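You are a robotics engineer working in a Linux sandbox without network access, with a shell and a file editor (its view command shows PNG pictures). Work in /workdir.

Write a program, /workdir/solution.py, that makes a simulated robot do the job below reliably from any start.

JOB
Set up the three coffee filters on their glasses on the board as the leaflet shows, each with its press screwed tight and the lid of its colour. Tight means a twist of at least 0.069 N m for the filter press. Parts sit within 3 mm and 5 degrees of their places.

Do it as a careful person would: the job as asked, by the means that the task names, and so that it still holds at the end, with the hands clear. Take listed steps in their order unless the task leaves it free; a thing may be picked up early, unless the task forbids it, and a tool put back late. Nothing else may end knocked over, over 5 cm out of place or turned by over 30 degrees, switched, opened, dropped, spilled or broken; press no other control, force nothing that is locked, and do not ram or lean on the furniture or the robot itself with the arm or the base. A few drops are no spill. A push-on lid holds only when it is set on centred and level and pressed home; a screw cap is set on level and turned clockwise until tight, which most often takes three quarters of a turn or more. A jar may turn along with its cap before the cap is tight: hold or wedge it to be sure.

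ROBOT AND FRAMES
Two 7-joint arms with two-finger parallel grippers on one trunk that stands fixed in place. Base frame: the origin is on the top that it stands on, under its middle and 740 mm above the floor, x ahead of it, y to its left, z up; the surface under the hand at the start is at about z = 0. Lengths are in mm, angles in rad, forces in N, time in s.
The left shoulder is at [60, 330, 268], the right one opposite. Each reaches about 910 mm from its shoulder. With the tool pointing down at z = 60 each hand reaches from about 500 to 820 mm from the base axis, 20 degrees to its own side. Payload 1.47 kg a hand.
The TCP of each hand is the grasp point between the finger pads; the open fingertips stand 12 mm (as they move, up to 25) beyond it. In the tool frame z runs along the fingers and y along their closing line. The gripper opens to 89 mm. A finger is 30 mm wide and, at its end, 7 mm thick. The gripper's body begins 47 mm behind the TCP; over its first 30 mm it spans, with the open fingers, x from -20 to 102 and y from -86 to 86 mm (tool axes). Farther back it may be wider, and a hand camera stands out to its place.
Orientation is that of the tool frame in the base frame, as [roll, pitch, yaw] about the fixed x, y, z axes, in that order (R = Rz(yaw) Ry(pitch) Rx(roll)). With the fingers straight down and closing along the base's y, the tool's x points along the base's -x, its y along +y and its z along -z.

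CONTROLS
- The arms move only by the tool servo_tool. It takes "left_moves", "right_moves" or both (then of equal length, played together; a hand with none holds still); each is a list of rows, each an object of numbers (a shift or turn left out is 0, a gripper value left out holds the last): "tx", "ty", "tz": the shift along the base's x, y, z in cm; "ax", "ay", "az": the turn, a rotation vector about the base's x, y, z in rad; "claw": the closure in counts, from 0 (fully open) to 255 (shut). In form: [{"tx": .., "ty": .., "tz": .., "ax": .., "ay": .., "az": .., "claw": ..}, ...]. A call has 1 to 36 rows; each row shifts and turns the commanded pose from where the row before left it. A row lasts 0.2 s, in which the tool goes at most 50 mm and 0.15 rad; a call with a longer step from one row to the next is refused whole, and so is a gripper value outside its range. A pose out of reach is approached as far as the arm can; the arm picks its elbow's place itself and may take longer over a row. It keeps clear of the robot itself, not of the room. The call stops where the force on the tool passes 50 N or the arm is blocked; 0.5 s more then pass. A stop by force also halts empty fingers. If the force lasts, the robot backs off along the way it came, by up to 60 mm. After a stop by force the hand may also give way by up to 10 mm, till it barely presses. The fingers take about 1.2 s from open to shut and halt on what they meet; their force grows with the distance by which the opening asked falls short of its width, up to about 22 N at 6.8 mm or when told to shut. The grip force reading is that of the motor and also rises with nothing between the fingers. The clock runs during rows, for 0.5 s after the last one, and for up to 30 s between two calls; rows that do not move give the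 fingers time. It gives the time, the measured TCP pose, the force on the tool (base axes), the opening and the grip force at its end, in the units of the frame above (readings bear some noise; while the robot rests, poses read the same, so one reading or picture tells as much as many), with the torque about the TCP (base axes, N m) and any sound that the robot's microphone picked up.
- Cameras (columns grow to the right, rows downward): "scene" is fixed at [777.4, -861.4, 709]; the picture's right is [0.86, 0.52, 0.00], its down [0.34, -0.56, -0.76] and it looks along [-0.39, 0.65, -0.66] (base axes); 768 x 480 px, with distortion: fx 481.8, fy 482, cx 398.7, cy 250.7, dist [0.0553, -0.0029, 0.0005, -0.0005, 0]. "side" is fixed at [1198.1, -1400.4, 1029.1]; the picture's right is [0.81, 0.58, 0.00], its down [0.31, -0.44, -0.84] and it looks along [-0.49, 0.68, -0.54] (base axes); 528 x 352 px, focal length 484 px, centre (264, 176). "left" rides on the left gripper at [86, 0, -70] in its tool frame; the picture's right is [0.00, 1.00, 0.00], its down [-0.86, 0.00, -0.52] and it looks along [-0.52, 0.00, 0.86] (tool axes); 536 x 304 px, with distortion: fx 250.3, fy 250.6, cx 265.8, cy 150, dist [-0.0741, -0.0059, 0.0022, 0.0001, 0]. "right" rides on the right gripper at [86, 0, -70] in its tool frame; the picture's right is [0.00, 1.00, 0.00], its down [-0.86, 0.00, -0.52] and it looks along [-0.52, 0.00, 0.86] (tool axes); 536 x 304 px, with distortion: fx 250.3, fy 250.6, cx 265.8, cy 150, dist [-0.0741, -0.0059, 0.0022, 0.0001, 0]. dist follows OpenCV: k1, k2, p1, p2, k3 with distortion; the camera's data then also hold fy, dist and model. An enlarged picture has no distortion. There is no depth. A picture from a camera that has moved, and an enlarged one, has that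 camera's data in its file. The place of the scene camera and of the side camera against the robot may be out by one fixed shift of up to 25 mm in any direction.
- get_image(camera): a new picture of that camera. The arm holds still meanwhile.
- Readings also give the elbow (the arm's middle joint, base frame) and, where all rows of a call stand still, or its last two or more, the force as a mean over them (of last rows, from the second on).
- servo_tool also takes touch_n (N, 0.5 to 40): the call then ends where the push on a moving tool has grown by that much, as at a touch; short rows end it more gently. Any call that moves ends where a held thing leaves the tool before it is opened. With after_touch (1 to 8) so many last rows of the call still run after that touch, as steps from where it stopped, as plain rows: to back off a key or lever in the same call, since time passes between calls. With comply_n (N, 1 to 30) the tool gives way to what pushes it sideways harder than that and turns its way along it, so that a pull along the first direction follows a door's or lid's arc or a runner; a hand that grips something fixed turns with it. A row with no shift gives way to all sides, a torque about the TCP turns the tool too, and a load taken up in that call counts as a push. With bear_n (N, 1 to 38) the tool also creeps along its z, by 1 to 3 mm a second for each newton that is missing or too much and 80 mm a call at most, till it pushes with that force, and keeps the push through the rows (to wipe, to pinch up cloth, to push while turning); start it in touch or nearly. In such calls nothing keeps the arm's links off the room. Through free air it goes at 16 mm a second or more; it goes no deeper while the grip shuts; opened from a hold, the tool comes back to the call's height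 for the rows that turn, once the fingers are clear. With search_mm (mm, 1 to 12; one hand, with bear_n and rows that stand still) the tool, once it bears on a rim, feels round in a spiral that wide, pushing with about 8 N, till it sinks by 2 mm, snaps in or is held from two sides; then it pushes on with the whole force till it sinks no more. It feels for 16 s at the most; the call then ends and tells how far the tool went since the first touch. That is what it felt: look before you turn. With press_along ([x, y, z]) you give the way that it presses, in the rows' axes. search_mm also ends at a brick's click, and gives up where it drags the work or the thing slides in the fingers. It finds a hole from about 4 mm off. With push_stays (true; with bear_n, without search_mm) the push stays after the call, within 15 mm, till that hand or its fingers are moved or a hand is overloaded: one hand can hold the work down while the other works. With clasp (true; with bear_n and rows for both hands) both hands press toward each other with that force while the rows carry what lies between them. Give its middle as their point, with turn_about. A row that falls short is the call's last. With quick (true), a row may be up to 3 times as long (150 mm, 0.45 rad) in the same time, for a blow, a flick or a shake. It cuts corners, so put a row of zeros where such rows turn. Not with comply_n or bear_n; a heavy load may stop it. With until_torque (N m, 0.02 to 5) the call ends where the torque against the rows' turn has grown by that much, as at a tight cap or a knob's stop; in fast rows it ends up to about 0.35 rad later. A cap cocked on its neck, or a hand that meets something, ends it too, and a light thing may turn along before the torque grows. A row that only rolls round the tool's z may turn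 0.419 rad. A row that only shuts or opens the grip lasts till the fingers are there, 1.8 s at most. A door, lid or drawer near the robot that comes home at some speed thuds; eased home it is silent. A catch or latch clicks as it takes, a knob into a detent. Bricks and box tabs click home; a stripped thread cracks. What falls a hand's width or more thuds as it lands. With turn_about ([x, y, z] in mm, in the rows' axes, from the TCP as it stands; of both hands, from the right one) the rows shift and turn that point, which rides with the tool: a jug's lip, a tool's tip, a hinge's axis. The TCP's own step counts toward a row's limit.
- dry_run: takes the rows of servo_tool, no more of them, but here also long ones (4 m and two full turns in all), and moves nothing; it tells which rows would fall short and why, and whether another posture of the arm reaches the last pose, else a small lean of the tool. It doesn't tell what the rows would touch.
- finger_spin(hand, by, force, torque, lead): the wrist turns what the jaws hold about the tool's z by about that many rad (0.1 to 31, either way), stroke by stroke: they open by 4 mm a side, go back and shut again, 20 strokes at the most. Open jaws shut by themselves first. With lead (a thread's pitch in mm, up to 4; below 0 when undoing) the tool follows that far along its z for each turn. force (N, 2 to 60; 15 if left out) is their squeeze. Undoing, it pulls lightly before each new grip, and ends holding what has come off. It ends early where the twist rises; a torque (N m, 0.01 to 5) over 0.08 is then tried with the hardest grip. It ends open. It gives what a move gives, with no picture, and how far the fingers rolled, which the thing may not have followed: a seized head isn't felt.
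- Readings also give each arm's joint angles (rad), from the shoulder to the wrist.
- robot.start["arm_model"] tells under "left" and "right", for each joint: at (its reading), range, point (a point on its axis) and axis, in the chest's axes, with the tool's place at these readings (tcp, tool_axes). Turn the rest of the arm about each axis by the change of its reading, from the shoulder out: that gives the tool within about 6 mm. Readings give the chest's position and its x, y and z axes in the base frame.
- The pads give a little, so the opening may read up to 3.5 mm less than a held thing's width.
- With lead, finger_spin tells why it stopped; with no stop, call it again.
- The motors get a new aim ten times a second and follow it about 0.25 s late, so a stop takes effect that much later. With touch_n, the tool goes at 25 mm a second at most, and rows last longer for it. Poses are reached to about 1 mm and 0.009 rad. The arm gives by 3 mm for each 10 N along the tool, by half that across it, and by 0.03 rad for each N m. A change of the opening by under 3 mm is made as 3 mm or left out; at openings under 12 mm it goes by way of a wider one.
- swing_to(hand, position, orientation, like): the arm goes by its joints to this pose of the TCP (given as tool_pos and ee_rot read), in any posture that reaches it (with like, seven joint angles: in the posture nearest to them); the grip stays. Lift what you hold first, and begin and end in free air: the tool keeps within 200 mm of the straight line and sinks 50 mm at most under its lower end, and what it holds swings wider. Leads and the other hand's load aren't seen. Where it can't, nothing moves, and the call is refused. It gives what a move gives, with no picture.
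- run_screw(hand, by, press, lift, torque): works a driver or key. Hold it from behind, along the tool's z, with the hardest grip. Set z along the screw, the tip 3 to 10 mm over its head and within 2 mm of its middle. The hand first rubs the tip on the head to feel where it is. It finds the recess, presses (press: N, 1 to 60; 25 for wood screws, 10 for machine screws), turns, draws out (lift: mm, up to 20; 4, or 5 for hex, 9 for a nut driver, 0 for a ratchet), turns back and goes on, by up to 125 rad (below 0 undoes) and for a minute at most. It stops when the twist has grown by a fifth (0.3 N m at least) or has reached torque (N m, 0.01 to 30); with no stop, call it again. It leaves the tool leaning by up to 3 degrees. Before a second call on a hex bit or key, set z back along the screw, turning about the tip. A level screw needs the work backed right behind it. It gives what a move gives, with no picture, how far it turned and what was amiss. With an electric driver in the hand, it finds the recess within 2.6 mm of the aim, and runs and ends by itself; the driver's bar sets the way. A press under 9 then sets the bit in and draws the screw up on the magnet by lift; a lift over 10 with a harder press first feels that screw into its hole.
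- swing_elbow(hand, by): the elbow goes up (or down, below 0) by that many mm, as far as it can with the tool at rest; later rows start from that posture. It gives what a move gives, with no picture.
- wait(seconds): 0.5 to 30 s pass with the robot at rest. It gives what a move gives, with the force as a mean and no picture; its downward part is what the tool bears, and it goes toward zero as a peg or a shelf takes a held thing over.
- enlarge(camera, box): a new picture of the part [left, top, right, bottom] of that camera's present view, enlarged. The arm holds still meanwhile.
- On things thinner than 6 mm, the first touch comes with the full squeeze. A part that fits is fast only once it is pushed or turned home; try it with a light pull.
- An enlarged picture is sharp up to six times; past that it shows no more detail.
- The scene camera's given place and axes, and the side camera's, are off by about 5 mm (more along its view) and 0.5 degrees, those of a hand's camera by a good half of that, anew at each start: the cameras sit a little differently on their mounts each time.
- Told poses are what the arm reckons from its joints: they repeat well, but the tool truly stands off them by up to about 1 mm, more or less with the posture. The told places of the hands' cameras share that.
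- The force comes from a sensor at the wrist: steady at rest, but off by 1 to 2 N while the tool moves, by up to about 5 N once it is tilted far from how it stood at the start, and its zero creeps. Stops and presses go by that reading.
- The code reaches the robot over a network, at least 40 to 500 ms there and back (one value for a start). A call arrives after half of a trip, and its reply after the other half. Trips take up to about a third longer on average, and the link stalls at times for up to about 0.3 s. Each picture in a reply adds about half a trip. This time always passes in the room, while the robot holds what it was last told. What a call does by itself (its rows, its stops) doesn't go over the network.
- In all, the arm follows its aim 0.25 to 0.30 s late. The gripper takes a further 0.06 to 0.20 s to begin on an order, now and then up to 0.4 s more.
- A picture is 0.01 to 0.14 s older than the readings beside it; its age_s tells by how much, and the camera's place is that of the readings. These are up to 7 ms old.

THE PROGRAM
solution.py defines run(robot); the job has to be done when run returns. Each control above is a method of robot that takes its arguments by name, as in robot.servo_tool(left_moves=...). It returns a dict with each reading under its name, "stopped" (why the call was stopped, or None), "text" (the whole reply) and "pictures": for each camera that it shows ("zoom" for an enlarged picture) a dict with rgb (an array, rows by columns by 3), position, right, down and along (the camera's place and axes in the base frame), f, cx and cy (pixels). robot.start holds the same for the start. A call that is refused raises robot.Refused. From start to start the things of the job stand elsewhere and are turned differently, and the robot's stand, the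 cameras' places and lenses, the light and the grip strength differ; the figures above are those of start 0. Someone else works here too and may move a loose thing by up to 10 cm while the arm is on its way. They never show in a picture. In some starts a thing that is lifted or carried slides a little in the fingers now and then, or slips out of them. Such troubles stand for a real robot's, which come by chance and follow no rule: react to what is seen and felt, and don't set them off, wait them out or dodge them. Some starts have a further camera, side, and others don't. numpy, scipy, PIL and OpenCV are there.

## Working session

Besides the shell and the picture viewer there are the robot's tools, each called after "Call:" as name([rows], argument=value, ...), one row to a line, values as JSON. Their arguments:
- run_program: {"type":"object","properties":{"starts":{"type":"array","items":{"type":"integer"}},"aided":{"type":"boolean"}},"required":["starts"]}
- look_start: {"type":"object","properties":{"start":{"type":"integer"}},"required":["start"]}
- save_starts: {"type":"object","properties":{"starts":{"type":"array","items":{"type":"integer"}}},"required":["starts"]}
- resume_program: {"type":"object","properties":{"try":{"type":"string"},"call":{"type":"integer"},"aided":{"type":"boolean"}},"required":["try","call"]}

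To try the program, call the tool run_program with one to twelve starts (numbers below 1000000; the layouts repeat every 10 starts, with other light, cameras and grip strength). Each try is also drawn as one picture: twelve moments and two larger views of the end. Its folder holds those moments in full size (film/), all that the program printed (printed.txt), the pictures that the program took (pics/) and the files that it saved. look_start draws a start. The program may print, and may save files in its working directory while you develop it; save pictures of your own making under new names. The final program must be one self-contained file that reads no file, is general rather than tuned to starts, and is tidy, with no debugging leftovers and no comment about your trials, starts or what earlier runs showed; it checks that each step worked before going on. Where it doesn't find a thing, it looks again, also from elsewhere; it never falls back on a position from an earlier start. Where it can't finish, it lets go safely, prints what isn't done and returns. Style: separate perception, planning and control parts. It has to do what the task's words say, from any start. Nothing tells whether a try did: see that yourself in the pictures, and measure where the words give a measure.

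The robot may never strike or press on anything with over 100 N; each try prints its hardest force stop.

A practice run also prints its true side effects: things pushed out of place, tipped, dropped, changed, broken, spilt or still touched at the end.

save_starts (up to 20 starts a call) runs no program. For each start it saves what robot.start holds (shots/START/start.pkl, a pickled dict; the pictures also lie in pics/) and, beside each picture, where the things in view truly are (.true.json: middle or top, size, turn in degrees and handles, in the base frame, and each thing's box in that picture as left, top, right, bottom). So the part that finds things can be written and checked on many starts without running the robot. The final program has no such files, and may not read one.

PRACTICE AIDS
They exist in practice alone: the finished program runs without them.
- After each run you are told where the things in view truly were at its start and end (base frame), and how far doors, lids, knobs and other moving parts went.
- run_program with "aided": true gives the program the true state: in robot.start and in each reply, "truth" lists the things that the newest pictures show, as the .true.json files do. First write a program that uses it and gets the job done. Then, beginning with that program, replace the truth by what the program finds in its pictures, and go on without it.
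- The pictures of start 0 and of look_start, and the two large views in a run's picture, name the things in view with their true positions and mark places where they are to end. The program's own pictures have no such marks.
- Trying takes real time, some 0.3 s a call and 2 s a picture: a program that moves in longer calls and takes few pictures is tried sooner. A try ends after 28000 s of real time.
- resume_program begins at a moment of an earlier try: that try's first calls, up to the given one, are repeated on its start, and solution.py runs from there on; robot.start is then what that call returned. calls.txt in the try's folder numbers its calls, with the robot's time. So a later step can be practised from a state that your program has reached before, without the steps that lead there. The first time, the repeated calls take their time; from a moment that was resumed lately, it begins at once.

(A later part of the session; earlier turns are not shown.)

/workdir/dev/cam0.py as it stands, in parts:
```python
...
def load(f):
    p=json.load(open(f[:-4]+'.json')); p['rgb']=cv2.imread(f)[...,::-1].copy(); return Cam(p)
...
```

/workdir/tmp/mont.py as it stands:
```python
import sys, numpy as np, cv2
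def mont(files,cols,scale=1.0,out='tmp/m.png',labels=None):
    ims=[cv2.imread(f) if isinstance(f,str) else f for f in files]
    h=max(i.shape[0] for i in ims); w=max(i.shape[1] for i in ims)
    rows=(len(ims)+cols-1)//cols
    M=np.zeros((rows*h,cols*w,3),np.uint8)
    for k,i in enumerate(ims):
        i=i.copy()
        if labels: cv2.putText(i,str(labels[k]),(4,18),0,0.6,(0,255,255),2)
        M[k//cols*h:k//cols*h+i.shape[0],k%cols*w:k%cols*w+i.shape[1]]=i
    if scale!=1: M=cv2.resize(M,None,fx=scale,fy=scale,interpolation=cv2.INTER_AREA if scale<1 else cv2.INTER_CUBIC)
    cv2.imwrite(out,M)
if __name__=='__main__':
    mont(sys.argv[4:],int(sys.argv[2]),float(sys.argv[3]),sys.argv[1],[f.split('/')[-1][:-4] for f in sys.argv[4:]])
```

View /workdir/tmp/b.png

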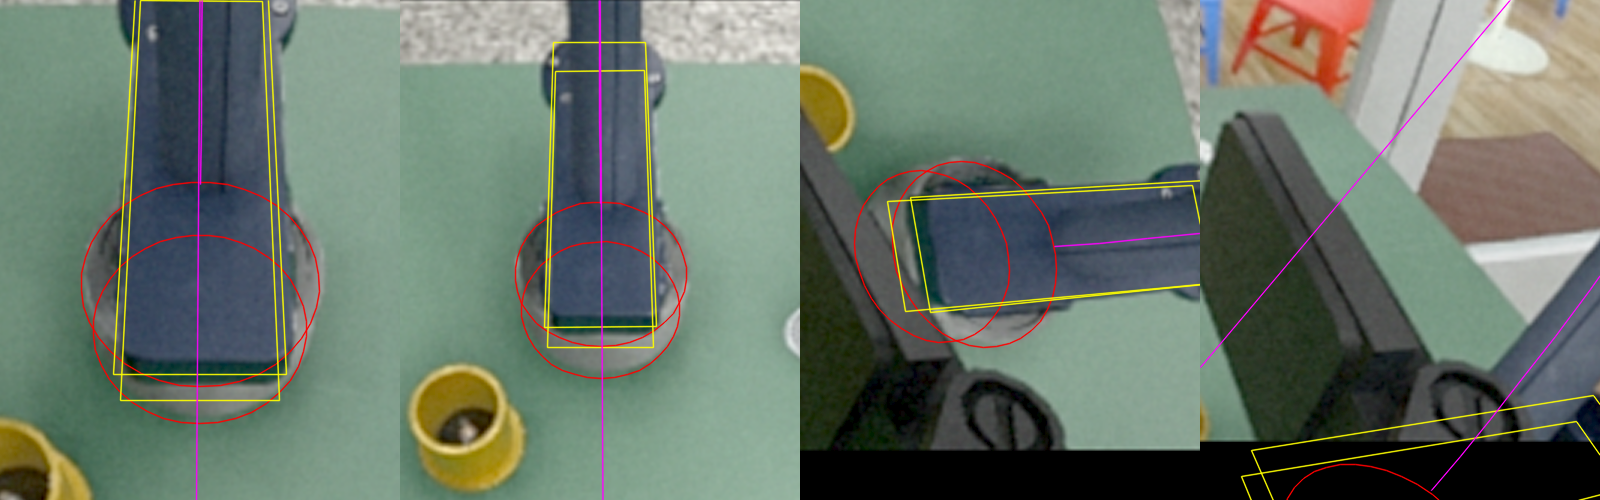

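```bash
cd /workdir; cat > src/10_head.py <<'E'
"""Sets up three coffee filters on their glasses on the serving board.

The file has four parts: the shapes of the things, perception (pictures to places),
planning (places to postures and routes) and control (postures to robot calls).
The job at the end ties them together. Lengths are in mm, angles in rad.
"""
import heapq
from dataclasses import dataclass, field, replace

import cv2
import numpy as np
from scipy import ndimage
from scipy.optimize import least_squares
from scipy.spatial.transform import Rotation

HANDS = ("left", "right")
UP = np.array([0.0, 0.0, 1.0])


def turn(rotvec):
    return Rotation.from_rotvec(rotvec).as_matrix()


def turn_between(start, end):
    """The rotation vector, in base axes, that takes one orientation to another."""
    return Rotation.from_matrix(end @ np.swapaxes(start, -1, -2)).as_rotvec()


def unit(v):
    v = np.asarray(v, float)
    return v / np.linalg.norm(v, axis=-1, keepdims=True)


def heading(yaw):
    return np.stack([np.cos(yaw), np.sin(yaw), np.zeros_like(yaw, dtype=float)], -1)


def wrap(angle):
    return (angle + np.pi) % (2 * np.pi) - np.pi


def tool_axes(yaw, tilt):
    """Fingers down, camera toward yaw; tilt leans the fingertips toward the camera's side."""
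    yaw, tilt = np.broadcast_arrays(np.asarray(yaw, float), np.asarray(tilt, float))
    ahead, c, s = heading(yaw), np.cos(tilt)[..., None], np.sin(tilt)[..., None]
    return np.stack([c * ahead + s * UP, np.cross(ahead, UP), s * ahead - c * UP], -1)


E
cat > src/40_kin.py <<'E'
# ======================================================================================
# Planning: kinematics, obstacles, routes
# ======================================================================================

FULL_GAP = 88.9
CAMERA_IN_TOOL = np.array([86.0, 0.0, -70.0])


def fingertip_reach(gap):
    """How far the fingertips stand beyond the TCP at this opening."""
    return np.sqrt(55.0 ** 2 - (gap / 2 - 9.0) ** 2) - 29.9


def hand_spheres(gap):
    """Spheres (x, y, z, radius) that cover the hand, in the tool frame."""
    tip, half = fingertip_reach(gap), gap / 2
    spheres = [(0, 0, -175, 46), (86, 0, -70, 22), (66, 0, -98, 15), (46, 0, -124, 15), (-42, 0, -104, 26)]
    for side in (-1, 1):
        for x in (-11, 0, 11):
            spheres += [(x, side * (half + 3.5), tip - 5, 5), (x, side * (half + 4), tip - 15, 6),
                        (x, side * (half + 6), tip - 27, 7)]
        spheres += [(0, side * (half + 12), tip - 42, 15), (0, side * (half + 26), tip - 60, 16),
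                    (0, side * (half / 2 + 31), tip / 2 - 76, 16), (0, side * 18, -68, 22),
                    (0, side * 26, -100, 40), (0, side * 16, -132, 42)]
    return np.array(spheres, float)


class Arm:
    """Batched kinematics of one arm, from the model that the robot gives."""

    def __init__(self, model, chest):
        self.lower, self.upper = np.array(model["range"], float).T
        self.points = np.array(model["point"], float) + chest
        self.axes = unit(model["axis"])
        self.tcp = np.array(model["tcp"], float) + chest
        self.tool = Rotation.from_matrix(np.array(model["tool_axes"], float).T).as_matrix()
        self.points, self.axes, self.tcp, self.tool = (
            x[0] for x in self._chain(-np.array([model["at"]], float)))
        self.shoulder = self.points[0]
        self.sense = np.sign(self.axes[0, 2])

    def _chain(self, q):
        rot, shift = np.broadcast_to(np.eye(3), (len(q), 3, 3)), np.zeros((len(q), 3))
        points, axes = [], []
        for point, axis, angle in zip(self.points, self.axes, q.T):
            points.append(rot @ point + shift)
            axes.append(rot @ axis)
            cross = np.cross(np.eye(3), axis)
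            rot = rot @ (np.eye(3) + np.sin(angle)[:, None, None] * cross
                         + (1 - np.cos(angle))[:, None, None] * (cross @ cross))
            shift = points[-1] - rot @ point
        return np.stack(points, 1), np.stack(axes, 1), rot @ self.tcp + shift, rot @ self.tool

    def pose(self, q):
        _, _, position, axes = self._chain(np.atleast_2d(q))
        return (position, axes) if np.ndim(q) == 2 else (position[0], axes[0])

    def jacobian(self, q):
        """Tool speed by joint speed, in metres and rad, with the tool's pose."""
        points, axes, position, tool = self._chain(q)
        columns = np.concatenate([np.cross(axes, position[:, None] - points) / 1000, axes], 2)
        return columns.transpose(0, 2, 1), position, tool

    def follow(self, q, position, axes, steps=4, weights=np.ones(7)):
        """The least joint motion to these poses, as the servo makes it, and whether it gets there."""
        for _ in range(steps):
            jac, at, tool = self.jacobian(q)
            miss = np.concatenate([(position - at) / 1000, turn_between(tool, axes)], 1)
            weighted = (jac * weights).transpose(0, 2, 1)
            damping = (1e-6 + 0.02 * np.sum(miss ** 2, 1))[:, None, None] * np.eye(6)
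            step = (weighted @ np.linalg.solve(jac @ weighted + damping, miss[..., None]))[..., 0]
            q = q + step / np.maximum(1, np.abs(step).max(1, keepdims=True) / 0.4)
        at, tool = self.pose(q)
        there = (np.linalg.norm(position - at, axis=1) < 1) & (np.linalg.norm(turn_between(tool, axes), axis=1) < 0.01)
        return q, there

    def solve(self, position, axes, swivel=0.0):
        """Elbow-up postures for these poses; swivel is the upper arm's twist."""
        position, axes = np.atleast_2d(position), np.reshape(axes, (-1, 3, 3))
        flange = position - 247 * axes[:, :, 2] - self.shoulder
        bearing = np.arctan2(flange[:, 1], flange[:, 0])
        ahead = heading(bearing)
        lean = np.arctan2(np.sum(axes[:, :, 2] * ahead, 1), -axes[:, 2, 2])
        out = np.hypot(flange[:, 0], flange[:, 1]) - 76 * np.cos(lean)
        up = flange[:, 2] - 76 * np.sin(lean)
        upper, fore = 297.7, 351.2
        span = np.clip(np.hypot(out, up), 140, 645)
        bend = np.arccos((span ** 2 - upper ** 2 - fore ** 2) / (2 * upper * fore))
        q = np.zeros((len(position), 7))
        q[:, 2] = swivel
        q[:, 0] = self.sense * bearing - 0.8 * q[:, 2]
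        q[:, 1] = np.arctan2(out, up) - np.arctan2(fore * np.sin(bend), upper + fore * np.cos(bend)) - 0.177
        q[:, 3] = bend + 0.4
        q[:, 5] = np.pi - lean - q[:, 1] - q[:, 3]
        side = np.cross(ahead, UP)
        q[:, 6] = self.sense * np.arctan2(np.sum(axes[:, :, 1] * ahead, 1), np.sum(axes[:, :, 1] * side, 1)) * -1
        q, _ = self.follow(q, position, axes, 8, np.array([1, 1, 0.01, 1, 1, 1, 1]))
        q, there = self.follow(q, position, axes, 6)
        q[:, 6] = wrap(q[:, 6])
        return q, there & self.within_limits(q)

    def within_limits(self, q):
        inside = np.all((q > self.lower + 0.1) & (q < self.upper - 0.1), -1)
        return inside & (q[..., 3] > 0.62)

    def agility(self, q):
        """The smallest singular value of the Jacobian: near zero the servo cannot follow."""
        return np.linalg.svd(self.jacobian(q)[0], compute_uv=False)[:, -1]

    def spheres(self, q, tool_spheres):
        """Centres and radii of the links' spheres, and those of the hand's."""
        points, _, position, axes = self._chain(q)
        shoulder, upper, elbow, wrist, flange = (points[:, i] for i in (1, 2, 3, 5, 6))
        links = [(shoulder + (upper - shoulder) * 0.3, 85), (shoulder + (upper - shoulder) * 0.65, 65),
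                 (elbow, 85), (elbow + (wrist - elbow) * 0.25, 90), (elbow + (wrist - elbow) * 0.5, 70),
                 (elbow + (wrist - elbow) * 0.75, 70), (wrist, 75), (flange - 85 * axes[:, :, 2], 58),
                 (flange - 35 * axes[:, :, 2], 50)]
        hand = position[:, None] + tool_spheres[:, :3] @ axes.transpose(0, 2, 1)
        return ((np.stack([c for c, _ in links], 1), np.array([r for _, r in links], float)),
                (hand, tool_spheres[:, 3]))


def _outside(*excess):
    """Signed distance to a body, given how far a point is beyond each of its pairs of faces."""
    return np.sqrt(sum(np.maximum(e, 0) ** 2 for e in excess)) + np.minimum(np.maximum.reduce(excess), 0)


def upright_cylinder(centre, radius, top):
    return lambda p: _outside(np.hypot(p[..., 0] - centre[0], p[..., 1] - centre[1]) - radius, p[..., 2] - top)


def box(centre, yaw, half):
    axes = turn(UP * yaw)
    return lambda p: _outside(*np.moveaxis(np.abs((p - centre) @ axes) - half, -1, 0))


def capsule(start, end, radius):
    start, along = np.array(start, float), np.array(end, float) - start

    def distance(p):
        share = np.clip((p - start) @ along / (along @ along + 1e-9), 0, 1)
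        return np.linalg.norm(p - start - share[..., None] * along, axis=-1) - radius
    return distance


def half_space(point, normal):
    return lambda p: (p - point) @ normal


def intersection(*bodies):
    return lambda p: np.maximum.reduce([body(p) for body in bodies])


MAST = [upright_cylinder((0, 0), 51, 44), upright_cylinder((0, 0), 40, 90),
        box(np.array([-26.0, 0, 91]), 0.0, np.array([96, 28, 13])),
        capsule((-3, 0, 100), (-165, 0, 710), 22), capsule((-165, 0, 750), (-130, 0, 860), 70)]


class Space:
    """What one arm, with what its hand holds, has to keep clear of."""

    def __init__(self, arm, bodies, gap=FULL_GAP, load=None):
        self.arm, self.bodies = arm, bodies
        self.tool = hand_spheres(gap) if load is None else np.vstack([hand_spheres(gap), load])
        self.own_base = upright_cylinder(arm.shoulder, 64, 335)

    def clearance(self, q):
        """The least distance of the hand to anything; the links count as 10 mm thicker."""
        (links, link_radii), (hand, hand_radii) = self.arm.spheres(q, self.tool)
        centres, radii = np.concatenate([links, hand], 1), np.concatenate([link_radii + 10, hand_radii])
        nearest = np.minimum.reduce([(body(centres) - radii).min(1) for body in self.bodies])
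        own = (self.own_base(centres[:, 6:]) - radii[6:]).min(1)
        folded = np.linalg.norm(centres[:, 6:, None] - links[:, None, :2], axis=-1) - radii[6:, None] - 55
        return np.minimum.reduce([nearest, own, folded.min((1, 2))])

    def slide(self, q, shift, spacing=15.0):
        """Moves the tool in a straight line as the servo would: end postures and least clearance."""
        position, axes = self.arm.pose(q)
        count = int(np.ceil(np.linalg.norm(shift, axis=-1).max() / spacing))
        least = self.clearance(q)
        for share in np.arange(1, count + 1) / max(count, 1):
            q, there = self.arm.follow(q, position + share * shift, axes, 2)
            least = np.where(there & self.arm.within_limits(q), np.minimum(least, self.clearance(q)), -99.0)
        return q, least

    def route(self, start, goal, margin=25.0):
        """Postures that lead from start to goal on straight joint paths, or None."""
        ends = np.array([start, goal])
        end_room = np.minimum(self.clearance(ends) - 2, margin)
        end_places = self.arm.pose(ends)[0]

        def passable(a, b):
            path = np.linspace(a, b, int(np.abs(b - a).max() / 0.03) + 3)
            places = self.arm.pose(path)[0]
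            away = np.linalg.norm(places[:, None] - end_places, axis=-1)
            needed = np.minimum((end_room + 0.15 * away).min(1), margin)
            chord = capsule(places[0], places[-1], 0)(places).max()
            sag = min(places[0, 2], places[-1, 2]) - places[:, 2].min()
            return chord < 170 and sag < 35 and np.all(self.clearance(path) >= needed)

        if passable(start, goal):
            return [goal]
        nodes = np.vstack([ends, self._stepping_stones(start, goal, margin)])
        cost = np.linalg.norm((nodes[:, None] - nodes) * [1.5, 1.5, 1, 1, 0.6, 0.6, 0.4], axis=-1) + 0.4
        queue, done = [(0.0, 0.0, [0])], set()
        for _ in range(1500):
            if not queue:
                break
            _, spent, path = heapq.heappop(queue)
            if path[-1] in done or (len(path) > 1 and not passable(nodes[path[-2]], nodes[path[-1]])):
                continue
            if path[-1] == 1:
                return list(nodes[path[1:]])
            done.add(path[-1])
            for i in set(range(len(nodes))) - done:
                so_far = spent + cost[path[-1], i]
                heapq.heappush(queue, (so_far + (cost[i, 1] if i != 1 else 0), so_far, path + [i]))
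        return None

    def _stepping_stones(self, start, goal, margin):
        """Free postures over and beside the way from start to goal."""
        between = np.linspace(start, goal, 5)
        position, axes = self.arm.pose(between)
        outward = unit((position - self.arm.shoulder) * [1, 1, 0])
        stones = [between[1:-1]]
        for lift in (0, 50, 110, 190, 290):
            for out in (0, -90, 90):
                q, there = self.arm.follow(between, position + lift * UP + out * outward, axes, 12)
                if lift or out:
                    stones.append(q[there & self.arm.within_limits(q)])
        stones = np.vstack(stones)
        return stones[self.clearance(stones) > margin]


E
cat > tmp/t.py <<'E'
import pickle,time
exec(open('src/10_head.py').read()+open('src/40_kin.py').read())
np.set_printoptions(precision=2, suppress=True, linewidth=200)
st=pickle.load(open('shots/3/start.pkl','rb'))
rng=np.random.default_rng(0)
for h in HANDS:
    a=Arm(st['arm_model'][h],np.array([0,0,268.]))
    N=2000; r=rng.uniform(220,650,N); az=rng.uniform(-2,2,N); psi=rng.uniform(-2.7,2.7,N); tilt=rng.choice([0,0.3,0.7],N)
    P=a.shoulder*[1,1,0]+heading(az)*r[:,None]+UP*rng.uniform(40,250,N)[:,None]
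    for sw in (0,0.7):
        t=time.time(); q,ok=a.solve(P,tool_axes(az+psi,tilt),sw); print(h,sw,time.time()-t,[ok[tilt==k].mean() for k in (0,.3,.7)], q[:2],psi[:2],np.percentile(a.agility(q[ok]),[1,10,50]))
    for R in range(700,920,20):
        print(R,[bool(a.solve(a.shoulder*[1,1,0]+[R,0,50],tool_axes(0,np.radians(t)))[1][0]) and round(float(a.agility(a.solve(a.shoulder*[1,1,0]+[R,0,50],tool_axes(0,np.radians(t)))[0])[0]),3) for t in range(0,80,10)]) if h=='left' else 0
E
python3 tmp/t.py
```

```text
left 0 0.1311197280883789 [np.float64(0.9955621301775148), np.float64(0.9620060790273556), np.float64(0.8618618618618619)] [[-1.91  0.26  0.    2.12 -0.    0.75  0.56]
 [ 1.77 -0.72  0.    2.7  -0.03  0.86  0.1 ]] [0.56 0.07] [0.05 0.11 0.17]
left 0.7 0.11938714981079102 [np.float64(0.985207100591716), np.float64(0.9544072948328267), np.float64(0.8318318318318318)] [[-2.58  0.34  0.7   2.12 -0.31  0.78  0.78]
 [ 0.95 -0.94  0.68  2.66  0.69  1.07 -0.49]] [0.56 0.07] [0.04 0.09 0.14]
700 [0.069, 0.112, 0.139, 0.157, 0.17, 0.174, 0.178, 0.173]
720 [0.029, 0.094, 0.126, 0.147, 0.161, 0.168, 0.169, 0.164]
740 [False, 0.072, 0.111, 0.135, 0.15, 0.159, 0.16, 0.155]
760 [False, 0.036, 0.093, 0.121, 0.139, 0.148, 0.15, 0.144]
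780 [False, False, 0.07, 0.105, 0.125, 0.136, 0.138, 0.132]
800 [False, False, 0.03, 0.086, 0.11, 0.122, 0.125, 0.118]
820 [False, False, False, 0.058, 0.091, 0.106, 0.109, 0.102]
840 [False, False, False, False, 0.066, 0.085, 0.09, 0.081]
860 [False, False, False, False, False, 0.057, 0.064, 0.052]
880 [False, False, False, False, False, False, False, False]
900 [False, False, False, False, False, False, False, False]
right 0 0.12529563903808594 [np.float64(0.9940564635958395), np.float64(0.9647577092511013), np.float64(0.8529411764705882)] [[-1.91  0.06 -0.    2.37 -0.    0.72 -0.27]
 [-0.21  0.3   0.    2.22 -0.    0.63  2.07]] [ 0.27 -2.07] [0.05 0.11 0.17]
right 0.7 0.12810707092285156 [np.float64(0.9836552748885586), np.float64(0.9676945668135095), np.float64(0.8436532507739938)] [[-2.61  0.08  0.7   2.37 -0.08  0.72 -0.21]
 [-0.9   0.39  0.69  2.2  -0.4   0.67  2.36]] [ 0.27 -2.07] [0.04 0.09 0.13]
```

```bash
cd /workdir; cat > dev/exp.py <<'E'
import time, pickle
np.set_printoptions(precision=2, suppress=True, linewidth=200)
class Bot:
    def __init__(s,robot):
        s.r=robot; s.st=dict(robot.start); s.log=[]
        s.model=robot.start.get('arm_model') or ARM_MODEL
        s.arms={h:Arm(s.model[h],np.array([0,0,268.])) for h in HANDS}
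        s.T=TRUTH0 if 'TRUTH0' in globals() else robot.start['truth']; s.extra=[]; s.load={h:None for h in HANDS}
    def pose(s,h): return np.array(s.st[h+'_tool_pos'],float), Rotation.from_euler('xyz',s.st[h+'_ee_rot']).as_matrix()
    def q(s,h): return np.array(s.st[h+'_joint angles'])
    def call(s,name,**k):
        r=getattr(s.r,name)(**k); s.st.update(r)
        s.log.append((name,k,{a:b for a,b in r.items() if a!='pictures'})); return r
    def show(s,tag,h,r):
        print(len(s.log),tag,h,'p',s.st[h+'_tool_pos'],'F',s.st[h+'_ft_force'],'T',s.st[h+'_wrist_torque'],'gap',s.st[h+'_finger_gap'],s.st[h+'_grip_force'],'t',s.st['time_s'],r['stopped'] or '',[l for l in r['text'].split('\n') if not l.startswith(('left','right','chest','time_s'))])
    def space(s,h):
        B=list(MAST)+[half_space(np.zeros(3),UP)]+s.extra
        for t in s.T:
            c=np.array(t['centre']); y=np.radians(t['yaw'])
            if t['name']=='leaflet':
                back=heading(np.array(y+np.pi/2)); B.append(intersection(box(c,y,np.array([212,98,135])),half_space(c*[1,1,0]-98*back,-back*.883+UP*.469)))
            elif t['name']=='serving board': B.append(box(c,y,np.array([150,50,14])))
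            else: B.append(upright_cylinder(c,t['size'][0]/2,t['size'][2]))
        o=HANDS[h=='left']; (L,lr),(H,hr)=s.arms[o].spheres(s.q(o)[None],hand_spheres(88.9))
        C=np.vstack([L[0],H[0][:5],s.pose(o)[0]]); r=np.r_[lr,hr[:5],55]
        B.append(lambda p:(np.linalg.norm(p[...,None,:]-C,axis=-1)-r).min(-1)); B.append(upright_cylinder(s.arms[o].shoulder,64,335))
        return Space(s.arms[h],B,s.st[h+'_finger_gap'],s.load[h])
    def goto(s,h,p,yaw=None,tilt=0):
        a=s.arms[h]; p=np.array(p,float)
        if yaw is None: yaw=np.arctan2(*(p-a.shoulder)[1::-1])
        R=tool_axes(yaw,tilt); sp=s.space(h); sw=np.array([0,.5,-.5,1,-1])
        q,ok=a.solve(np.tile(p,(5,1)),np.tile(R,(5,1,1)),sw); c=np.where(ok,np.minimum(sp.clearance(q),30)-3*abs(sw),-99); q=q[c.argmax()]
        assert c.max()>0,(c,ok)
        path=sp.route(s.q(h),q); assert path is not None
        for w in path:
            P,Q=a.pose(w) if w is not path[-1] else (p,R)
            r=s.call('swing_to',hand=h,position=P.tolist(),orientation=Rotation.from_matrix(Q).as_euler('xyz').tolist(),like=w.tolist())
        s.show('goto %s n=%d'%(p,len(path)),h,r); return R
    def move(s,h,p,R=None,step=30,claw=None,**k):
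        p0,R0=s.pose(h); d=np.array(p,float)-p0; w=np.zeros(3) if R is None else turn_between(R0,R)
        n=int(max(1,np.ceil(np.linalg.norm(d)/step),np.ceil(np.linalg.norm(w)/.13)))
        row=dict(tx=d[0]/n/10,ty=d[1]/n/10,tz=d[2]/n/10,ax=w[0]/n,ay=w[1]/n,az=w[2]/n)
        r=s.call('servo_tool',**{h+'_moves':[row]*n},**k); s.show('move %s'%np.array(p),h,r); return r
    def gap(s,h,g):
        r=s.call('servo_tool',**{h+'_moves':[dict(claw=int(round(255*(1-g/88.9))))]}); s.show('gap %g'%g,h,r); return r
    def zoom(s,h,P,size):
        p,R=s.pose(h)
        c=p+R@np.array([86,0,-70.]); al=R@np.array([-.517,0,.856]); ri=R[:,1]; dn=np.cross(al,ri)
        d=np.array(P)-c; z=d@al; u=265.8+250.3*(d@ri)/z; v=150+250.3*(d@dn)/z; w=250*size/z/2
        box=[int(max(0,u-w)),int(max(0,v-w)),int(min(536,u+w)),int(min(304,v+w))]
        return s.call('enlarge',camera=h,box=box)
    def truth(s):
        for t in s.st.get('truth',[]): print('   ',{k:v for k,v in t.items() if k not in('size',)})
    def save(s): pickle.dump(s.log,open('log.pkl','wb'))
E
cat > dev/e3.py <<'E'
def run(robot):
    b=Bot(robot); A=np.array
    ring=A([454,25,0.])+90*heading(A(np.radians(174)))*0
    try:
        b.goto('right',[300,-300,420]); 
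        def see(P,size=90):
            for h in ('left',):
                b.zoom(h,P,size)
        LOOK=dict(p=[330,130,200],yaw=-1.0,tilt=1.75)
        def carry(P,zg,open_,zplace,name,lo,hi):
            R=b.goto('right',P+UP*150); b.gap('right',open_)
            b.move('right',P+UP*(zg+70),R); b.zoom('right',P+UP*zg/2,100)
            b.move('right',P+UP*zg,R,step=15); b.gap('right',0); b.zoom('right',P+UP*zg/2,100)
            b.move('right',P+UP*200,R)
            R=b.goto('right',[420,0,300+zg],0.8); 
            for i,(p,yaw,tilt) in enumerate((([350,110,240],-1.0,1.75),([350,110,190],-1.0,2.0))):
                b.goto('left',p,yaw,tilt); b.zoom('left',[420,0,300+(lo+hi)/2],hi-lo+25)
            b.zoom('right',[420,0,300+zg/2],100)
            b.goto('left',[330,200,150],-1.0,1.6)
            R=b.goto('right',ring+UP*(zplace+zg+40),0.8)
            b.move('right',ring+UP*(zplace+zg+15),R)
            b.move('right',ring+UP*(zplace+zg-15),R,step=2,touch_n=3)
            b.zoom('left',ring+UP*(zplace+25),120)
            b.call('wait',seconds=.5); b.show('wait','right',b.st)
            b.gap('right',open_); b.move('right',ring+UP*(zplace+zg+90),R); b.zoom('right',ring+UP*(zplace+zg),90); b.zoom('left',ring+UP*(zplace+25),120)
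            b.call('get_image',camera='scene'); print([t for t in b.st['truth'] if name in t['name']])
            b.extra.append(upright_cylinder(ring,30,zplace+hi))
        carry(A([606,-102,0.]),65,85,20,'glass',0,75)
        carry(A([346,-146,0.]),48,85,88,'blue filter cup',0,54)
        carry(A([237,-26,0.]),62,45,108,'press',0,46)
    finally:
        b.save()
E
cat src/10_head.py src/40_kin.py dev/exp.py dev/e3.py > solution.py
```

```text
(no output)
```

Call:
run_program(starts=[3], aided=true)

```text
start 3: the program crashed; ended at 16 s after 10 calls; force stops 0; side effects: drip glass is still touched; picture: runs/006_start3/film.png
truly, at the start (base frame, mm): serving board middle [454.0, 25.0, 14.0], turned 174.0 degrees; small glass middle [606.0, -102.0, 38.0], turned 174.0 degrees; red filter cup middle [219.0, -132.0, 27.0], turned -170.0 degrees; red filter lid middle [763.0, 179.0, 21.0], turned 153.0 degrees; small glass middle [712.0, -56.0, 38.0], turned -165.0 degrees; gold filter cup middle [97.0, -76.0, 27.0], turned -175.0 degrees; gold filter lid middle [703.0, 47.0, 21.0], turned 157.0 degrees; small glass middle [857.0, -19.0, 38.0], turned -166.0 degrees; blue filter cup middle [346.0, -146.0, 27.0], turned -180.0 degrees; blue filter lid middle [833.0, 76.0, 21.0], turned -170.0 degrees; filter press middle [237.0, -26.0, 23.0], turned 168.0 degrees; filter press middle [245.0, 68.0, 23.0], turned -163.0 degrees; filter press middle [25.0, 133.0, 23.0], turned 173.0 degrees; leaflet middle [500.0, -335.0, 133.0], turned -180.0 degrees
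truly, at the end (base frame, mm): serving board middle [454.0, 25.0, 14.0], turned 174.0 degrees; small glass middle [421.0, 1.0, 337.0], turned -163.0 degrees; red filter cup middle [219.0, -132.0, 27.0], turned -170.0 degrees; red filter lid middle [763.0, 179.0, 21.0], turned 153.0 degrees; small glass middle [712.0, -56.0, 38.0], turned -165.0 degrees; gold filter cup middle [97.0, -76.0, 27.0], turned -175.0 degrees; gold filter lid middle [703.0, 47.0, 21.0], turned 157.0 degrees; small glass middle [857.0, -19.0, 38.0], turned -166.0 degrees; blue filter cup middle [346.0, -146.0, 27.0], turned -180.0 degrees; blue filter lid middle [833.0, 76.0, 21.0], turned -170.0 degrees; filter press middle [237.0, -26.0, 23.0], turned 168.0 degrees; filter press middle [245.0, 68.0, 23.0], turned -163.0 degrees; filter press middle [25.0, 133.0, 23.0], turned 173.0 degrees; leaflet middle [500.0, -335.0, 133.0], turned -180.0 degrees
1 goto [ 300. -300.  420.] n=1 right p [300.0, -300.1, 420.3] F [-0.3, 0.0, -0.1] T [0.0, -0.05, 0.0] gap 88.8 0.1 t 3.6  []
2 goto [ 606. -102.  150.] n=1 right p [605.8, -101.5, 150.2] F [-0.3, 0.1, 0.5] T [-0.01, -0.06, 0.0] gap 88.8 0.0 t 6.0  []
3 gap 85 right p [605.7, -101.8, 149.9] F [-0.4, -0.1, 0.1] T [0.01, -0.06, 0.0] gap 84.7 0.0 t 7.4  []
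4 move [ 606. -102.  135.] right p [607.0, -102.4, 135.2] F [-0.6, -0.4, 0.4] T [0.06, -0.09, 0.0] gap 84.7 0.1 t 8.3  []
6 move [ 606. -102.   65.] right p [605.4, -101.6, 65.3] F [-0.4, -0.2, 0.2] T [0.03, -0.06, -0.01] gap 84.7 0.0 t 10.2  []
7 gap 0 right p [605.4, -101.7, 65.5] F [-0.2, -0.2, 0.3] T [0.03, -0.05, 0.0] gap 52.5 27.3 t 12.2  []
9 move [ 606. -102.  200.] right p [606.1, -102.4, 199.3] F [-0.3, 0.2, -1.1] T [-0.04, -0.04, 0.0] gap 52.5 27.2 t 14.2  []
10 goto [420.   0. 365.] n=1 right p [420.3, -0.1, 365.4] F [-0.4, 0.0, -0.8] T [0.0, -0.06, 0.0] gap 52.5 27.2 t 16.2  []
Traceback (most recent call last):
  File "solution.py", line 364, in run
    carry(A([606,-102,0.]),65,85,20,'glass',0,75)
    ~~~~~^^^^^^^^^^^^^^^^^^^^^^^^^^^^^^^^^^^^^^^^
  File "solution.py", line 353, in carry
    b.goto('left',p,yaw,tilt); b.zoom('left',[420,0,300+(lo+hi)/2],hi-lo+25)
    ~~~~~~^^^^^^^^^^^^^^^^^^^
  File "solution.py", line 315, in goto
    assert c.max()>0,(c,ok)
           ^^^^^^^^^
AssertionError: (array([-99., -99., -99., -99., -99.]), array([False, False, False, False, False]))
```

```bash
cd /workdir; cat > tmp/t.py <<'E'
import pickle,time
exec(open('src/10_head.py').read()+open('src/40_kin.py').read())
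np.set_printoptions(precision=2, suppress=True, linewidth=200)
st=pickle.load(open('shots/3/start.pkl','rb'))
a=Arm(st['arm_model']['left'],np.array([0,0,268.]))
for p,yaw,tilt in (([480,40,240],-.9,1.75),([500,15,200],-.9,2.0),([500,15,250],-.9,2.0),([500,15,300],-.9,2.0),([410,90,110],-.7,1.2),([450,60,150],-.7,1.6)):
    print(p,a.solve(np.tile(p,(3,1)).astype(float),np.tile(tool_axes(yaw,tilt),(3,1,1)),np.array([0,.5,-.5])))
E
python3 tmp/t.py
python3 - <<'E'
s=open('/workdir/dev/e3.py').read()
s=s.replace("[420,0,300+zg],0.8","[560,-60,330+zg],0.5").replace("(([350,110,240],-1.0,1.75),([350,110,190],-1.0,2.0))","(([480,40,270],-.9,1.75),([500,15,240],-.9,2.0))").replace("[420,0,300+(lo+hi)/2]","[560,-60,330+(lo+hi)/2]").replace("[420,0,300+zg/2]","[560,-60,330+zg/2]").replace("b.goto('left',[330,200,150],-1.0,1.6)","b.goto('left',[520,200,130],-1.6,1.45)")
open('/workdir/dev/e3.py','w').write(s)
s=open('/workdir/dev/exp.py').read()
s=s.replace("class Bot:","import builtins\nOUT=open('out.txt','w')\ndef print(*a): builtins.print(*a,file=OUT,flush=True)\nclass Bot:")
open('/workdir/dev/exp.py','w').write(s)
E
cat src/10_head.py src/40_kin.py dev/exp.py dev/e3.py > solution.py
```

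```text
[480, 40, 240] (array([[ 0.38,  0.67,  0.  ,  2.48, -0.52, -1.76, -0.01],
       [-0.11,  0.75,  0.5 ,  2.52, -0.65, -1.6 , -0.3 ],
       [ 0.84,  0.76, -0.49,  2.44, -0.35, -1.88,  0.32]]), array([False, False, False]))
[500, 15, 200] (array([[ 0.47,  1.04,  0.  ,  2.09, -0.43, -1.99,  0.  ],
       [ 0.  ,  1.14,  0.49,  2.15, -0.79, -1.77, -0.41],
       [ 0.9 ,  1.14, -0.49,  2.06, -0.  , -2.07,  0.49]]), array([False, False, False]))
[500, 15, 250] (array([[ 0.47,  0.88,  0.  ,  2.19, -0.42, -1.94,  0.03],
       [ 0.01,  0.96,  0.5 ,  2.24, -0.69, -1.76, -0.34],
       [ 0.89,  0.97, -0.49,  2.16, -0.1 , -2.02,  0.45]]), array([False, False, False]))
[500, 15, 300] (array([[ 0.46,  0.72,  0.  ,  2.27, -0.42, -1.86,  0.07],
       [ 0.01,  0.79,  0.5 ,  2.31, -0.61, -1.72, -0.24],
       [ 0.89,  0.8 , -0.49,  2.24, -0.18, -1.94,  0.41]]), array([False, False, False]))
[410, 90, 110] (array([[ 0.48,  0.61,  0.  ,  2.87, -0.2 , -1.54, -0.07],
       [-0.03,  0.69,  0.5 ,  2.89, -0.18, -1.48, -0.4 ],
       [ 0.99,  0.7 , -0.5 ,  2.86, -0.2 , -1.59,  0.25]]), array([ True,  True, False]))
[450, 60, 150] (array([[ 0.52,  0.87,  0.  ,  2.57, -0.19, -1.89, -0.05],
       [ 0.  ,  0.97,  0.49,  2.6 , -0.39, -1.79, -0.51],
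       [ 1.03,  0.97, -0.49,  2.56,  0.04, -1.92,  0.42]]), array([False, False, False]))
```

Call:
run_program(starts=[3], aided=true)

```text
start 3: the program crashed; ended at 24 s after 13 calls; force stops 0; side effects: drip glass is still touched; picture: runs/007_start3/film.png
truly, at the start (base frame, mm): serving board middle [454.0, 25.0, 14.0], turned 174.0 degrees; small glass middle [606.0, -102.0, 38.0], turned 174.0 degrees; red filter cup middle [219.0, -132.0, 27.0], turned -170.0 degrees; red filter lid middle [763.0, 179.0, 21.0], turned 153.0 degrees; small glass middle [712.0, -56.0, 38.0], turned -165.0 degrees; gold filter cup middle [97.0, -76.0, 27.0], turned -175.0 degrees; gold filter lid middle [703.0, 47.0, 21.0], turned 157.0 degrees; small glass middle [857.0, -19.0, 38.0], turned -166.0 degrees; blue filter cup middle [346.0, -146.0, 27.0], turned -180.0 degrees; blue filter lid middle [833.0, 76.0, 21.0], turned -170.0 degrees; filter press middle [237.0, -26.0, 23.0], turned 168.0 degrees; filter press middle [245.0, 68.0, 23.0], turned -163.0 degrees; filter press middle [25.0, 133.0, 23.0], turned 173.0 degrees; leaflet middle [500.0, -335.0, 133.0], turned -180.0 degrees
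truly, at the end (base frame, mm): serving board middle [454.0, 25.0, 14.0], turned 174.0 degrees; small glass middle [560.0, -59.0, 368.0], turned -180.0 degrees; red filter cup middle [219.0, -132.0, 27.0], turned -170.0 degrees; red filter lid middle [763.0, 179.0, 21.0], turned 153.0 degrees; small glass middle [712.0, -56.0, 38.0], turned -165.0 degrees; gold filter cup middle [97.0, -76.0, 27.0], turned -175.0 degrees; gold filter lid middle [703.0, 47.0, 21.0], turned 157.0 degrees; small glass middle [857.0, -19.0, 38.0], turned -166.0 degrees; blue filter cup middle [346.0, -146.0, 27.0], turned -180.0 degrees; blue filter lid middle [833.0, 76.0, 21.0], turned -170.0 degrees; filter press middle [237.0, -26.0, 23.0], turned 168.0 degrees; filter press middle [245.0, 68.0, 23.0], turned -163.0 degrees; filter press middle [25.0, 133.0, 23.0], turned 173.0 degrees; leaflet middle [500.0, -335.0, 133.0], turned -180.0 degrees
Traceback (most recent call last):
  File "solution.py", line 367, in run
    carry(A([606,-102,0.]),65,85,20,'glass',0,75)
    ~~~~~^^^^^^^^^^^^^^^^^^^^^^^^^^^^^^^^^^^^^^^^
  File "solution.py", line 356, in carry
    b.goto('left',p,yaw,tilt); b.zoom('left',[560,-60,330+(lo+hi)/2],hi-lo+25)
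    ~~~~~~^^^^^^^^^^^^^^^^^^^
  File "solution.py", line 318, in goto
    assert c.max()>0,(c,ok)
           ^^^^^^^^^
AssertionError: (array([-99.  , -99.  , -99.  ,  -8.12, -99.  ]), array([False, False, False,  True, False]))
```

```bash
cd /workdir; d=$(ls -d runs/* | tail -1); cat $d/out.txt | cut -c1-420;  python3 tmp/mont.py tmp/a.png 4 0.75 $(ls $d/pics/*zoom.png)
```

```text
1 goto [ 300. -300.  420.] n=1 right p [299.6, -300.6, 419.7] F [-0.1, 0.0, 0.2] T [0.0, -0.01, 0.0] gap 88.8 0.1 t 3.6  []
2 goto [ 606. -102.  150.] n=1 right p [606.3, -101.5, 149.8] F [-0.2, 0.2, 0.1] T [-0.02, -0.04, 0.0] gap 88.8 0.0 t 5.8  []
3 gap 85 right p [606.8, -102.0, 149.6] F [-0.2, -0.1, -0.1] T [0.02, -0.02, 0.0] gap 84.7 0.0 t 7.2  []
4 move [ 606. -102.  135.] right p [604.8, -101.4, 135.5] F [-0.1, 0.4, -0.1] T [-0.06, -0.02, 0.0] gap 84.7 0.1 t 8.1  []
6 move [ 606. -102.   65.] right p [606.6, -102.9, 64.7] F [-0.2, 0.0, 0.4] T [0.0, -0.03, 0.0] gap 84.7 0.3 t 10.1  []
7 gap 0 right p [606.4, -102.8, 64.8] F [-0.3, 0.1, 0.3] T [-0.02, -0.03, 0.0] gap 52.5 27.0 t 12.2  []
9 move [ 606. -102.  200.] right p [605.5, -101.6, 199.9] F [-0.2, 0.0, -1.4] T [-0.01, -0.04, 0.0] gap 52.5 27.5 t 14.2  []
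10 goto [560. -60. 395.] n=1 right p [560.0, -59.8, 395.8] F [0.0, 0.0, -1.1] T [-0.01, 0.0, 0.0] gap 52.5 27.6 t 15.8  []
12 goto [480.  40. 270.] n=2 left p [480.4, 40.5, 270.5] F [5.5, -2.3, -0.1] T [-0.06, -0.15, -0.44] gap 88.8 0.0 t 23.9  []
```

```bash
cd /workdir; python3 - <<'E'
s=open('/workdir/dev/exp.py').read()
s=s.replace("    def move(s,","""    def look(s,h,P,dist,yaws,tilt):
        for yaw in yaws:
            R=tool_axes(yaw,tilt); p=np.array(P)-dist*R@np.array([-.517,0,.856])-R@CAMERA_IN_TOOL
            try: return s.goto(h,p,yaw,tilt)
            except AssertionError as e: print('no look',yaw,e)
    def move(s,""")
open('/workdir/dev/exp.py','w').write(s)
s=open('/workdir/dev/e3.py').read()
a=s.index("            for i,(p,yaw"); b=s.index("            b.zoom('right',[560")
s=s[:a]+"""            for tilt in (-1.03,-1.45):
                C=[560,-60,330+(lo+hi)/2]; b.look('left',C,210,[1.9,1.7,1.5,2.1],tilt); b.zoom('left',C,hi-lo+25)
"""+s[b:]
s=s.replace("b.goto('left',[520,200,130],-1.6,1.45)","b.look('left',ring+UP*(zplace+20),290,[1.9,1.6,2.2],-.9 if zplace>50 else -.6)")
open('/workdir/dev/e3.py','w').write(s)
E
cat > tmp/t.py <<'E'
import pickle,time
exec(open('src/10_head.py').read()+open('src/40_kin.py').read())
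np.set_printoptions(precision=2, suppress=True, linewidth=200)
st=pickle.load(open('shots/3/start.pkl','rb'))
a=Arm(st['arm_model']['left'],np.array([0,0,268.]))
for P,d,tilt in (([560,-60,360],210,-1.03),([560,-60,360],210,-1.45),([454,25,40],290,-.6),([454,25,110],290,-.9)):
  for yaw in (1.5,1.7,1.9,2.2):
    R=tool_axes(yaw,tilt); p=np.array(P)-d*R@np.array([-.517,0,.856])-R@CAMERA_IN_TOOL
    print(p,yaw,a.solve(np.tile(p,(3,1)).astype(float),np.tile(tool_axes(yaw,tilt),(3,1,1)),np.array([0,.5,-.5]))[1])
E
python3 tmp/t.py; cat src/10_head.py src/40_kin.py dev/exp.py dev/e3.py > solution.py
```

```text
[567.48  45.45 397.16] 1.5 [ True  True  True]
[546.38  44.84 397.16] 1.7 [ True  True  True]
[525.82  40.04 397.16] 1.9 [ True  True  True]
[497.79  25.47 397.16] 2.2 [ True  True  True]
[567.9   51.4  350.82] 1.5 [ True  True  True]
[545.61  50.75 350.82] 1.7 [ True  True  True]
[523.9   45.68 350.82] 1.9 [ True  True  True]
[494.28  30.29 350.82] 2.2 [ True  True  True]
[464.85 178.02 151.01] 1.5 [ True  True  True]
[434.23 177.13 151.01] 1.7 [ True  True  True]
[404.41 170.17 151.01] 1.9 [ True  True  True]
[363.72 149.03 151.01] 2.2 [ True  True  True]
[466.69 203.91 170.72] 1.5 [ True  True  True]
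[430.89 202.86 170.72] 1.7 [ True  True  True]
[396.01 194.73 170.72] 1.9 [ True  True  True]
[348.45 170.01 170.72] 2.2 [False  True False]
```

Call:
run_program(starts=[3], aided=true)

```text
start 3: the program ran to its end; ended at 125 s after 82 calls; force stops 0; side effects: none; picture: runs/008_start3/film.png
truly, at the start (base frame, mm): serving board middle [454.0, 25.0, 14.0], turned 174.0 degrees; small glass middle [606.0, -102.0, 38.0], turned 174.0 degrees; red filter cup middle [219.0, -132.0, 27.0], turned -170.0 degrees; red filter lid middle [763.0, 179.0, 21.0], turned 153.0 degrees; small glass middle [712.0, -56.0, 38.0], turned -165.0 degrees; gold filter cup middle [97.0, -76.0, 27.0], turned -175.0 degrees; gold filter lid middle [703.0, 47.0, 21.0], turned 157.0 degrees; small glass middle [857.0, -19.0, 38.0], turned -166.0 degrees; blue filter cup middle [346.0, -146.0, 27.0], turned -180.0 degrees; blue filter lid middle [833.0, 76.0, 21.0], turned -170.0 degrees; filter press middle [237.0, -26.0, 23.0], turned 168.0 degrees; filter press middle [245.0, 68.0, 23.0], turned -163.0 degrees; filter press middle [25.0, 133.0, 23.0], turned 173.0 degrees; leaflet middle [500.0, -335.0, 133.0], turned -180.0 degrees
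truly, at the end (base frame, mm): serving board middle [454.0, 25.0, 14.0], turned 174.0 degrees; small glass middle [398.0, -195.0, 24.0], turned -143.0 degrees; red filter cup middle [219.0, -132.0, 27.0], turned -170.0 degrees; red filter lid middle [763.0, 179.0, 21.0], turned 153.0 degrees; small glass middle [712.0, -56.0, 38.0], turned -165.0 degrees; gold filter cup middle [97.0, -76.0, 27.0], turned -175.0 degrees; gold filter lid middle [703.0, 47.0, 21.0], turned 157.0 degrees; small glass middle [857.0, -19.0, 38.0], turned -166.0 degrees; blue filter cup middle [453.0, 26.0, 49.0], turned -171.0 degrees; blue filter lid middle [833.0, 76.0, 21.0], turned -170.0 degrees; filter press middle [453.0, 26.0, 69.0], turned 155.0 degrees; filter press middle [245.0, 68.0, 23.0], turned -163.0 degrees; filter press middle [25.0, 133.0, 23.0], turned 173.0 degrees; leaflet middle [500.0, -335.0, 133.0], turned -180.0 degrees
```

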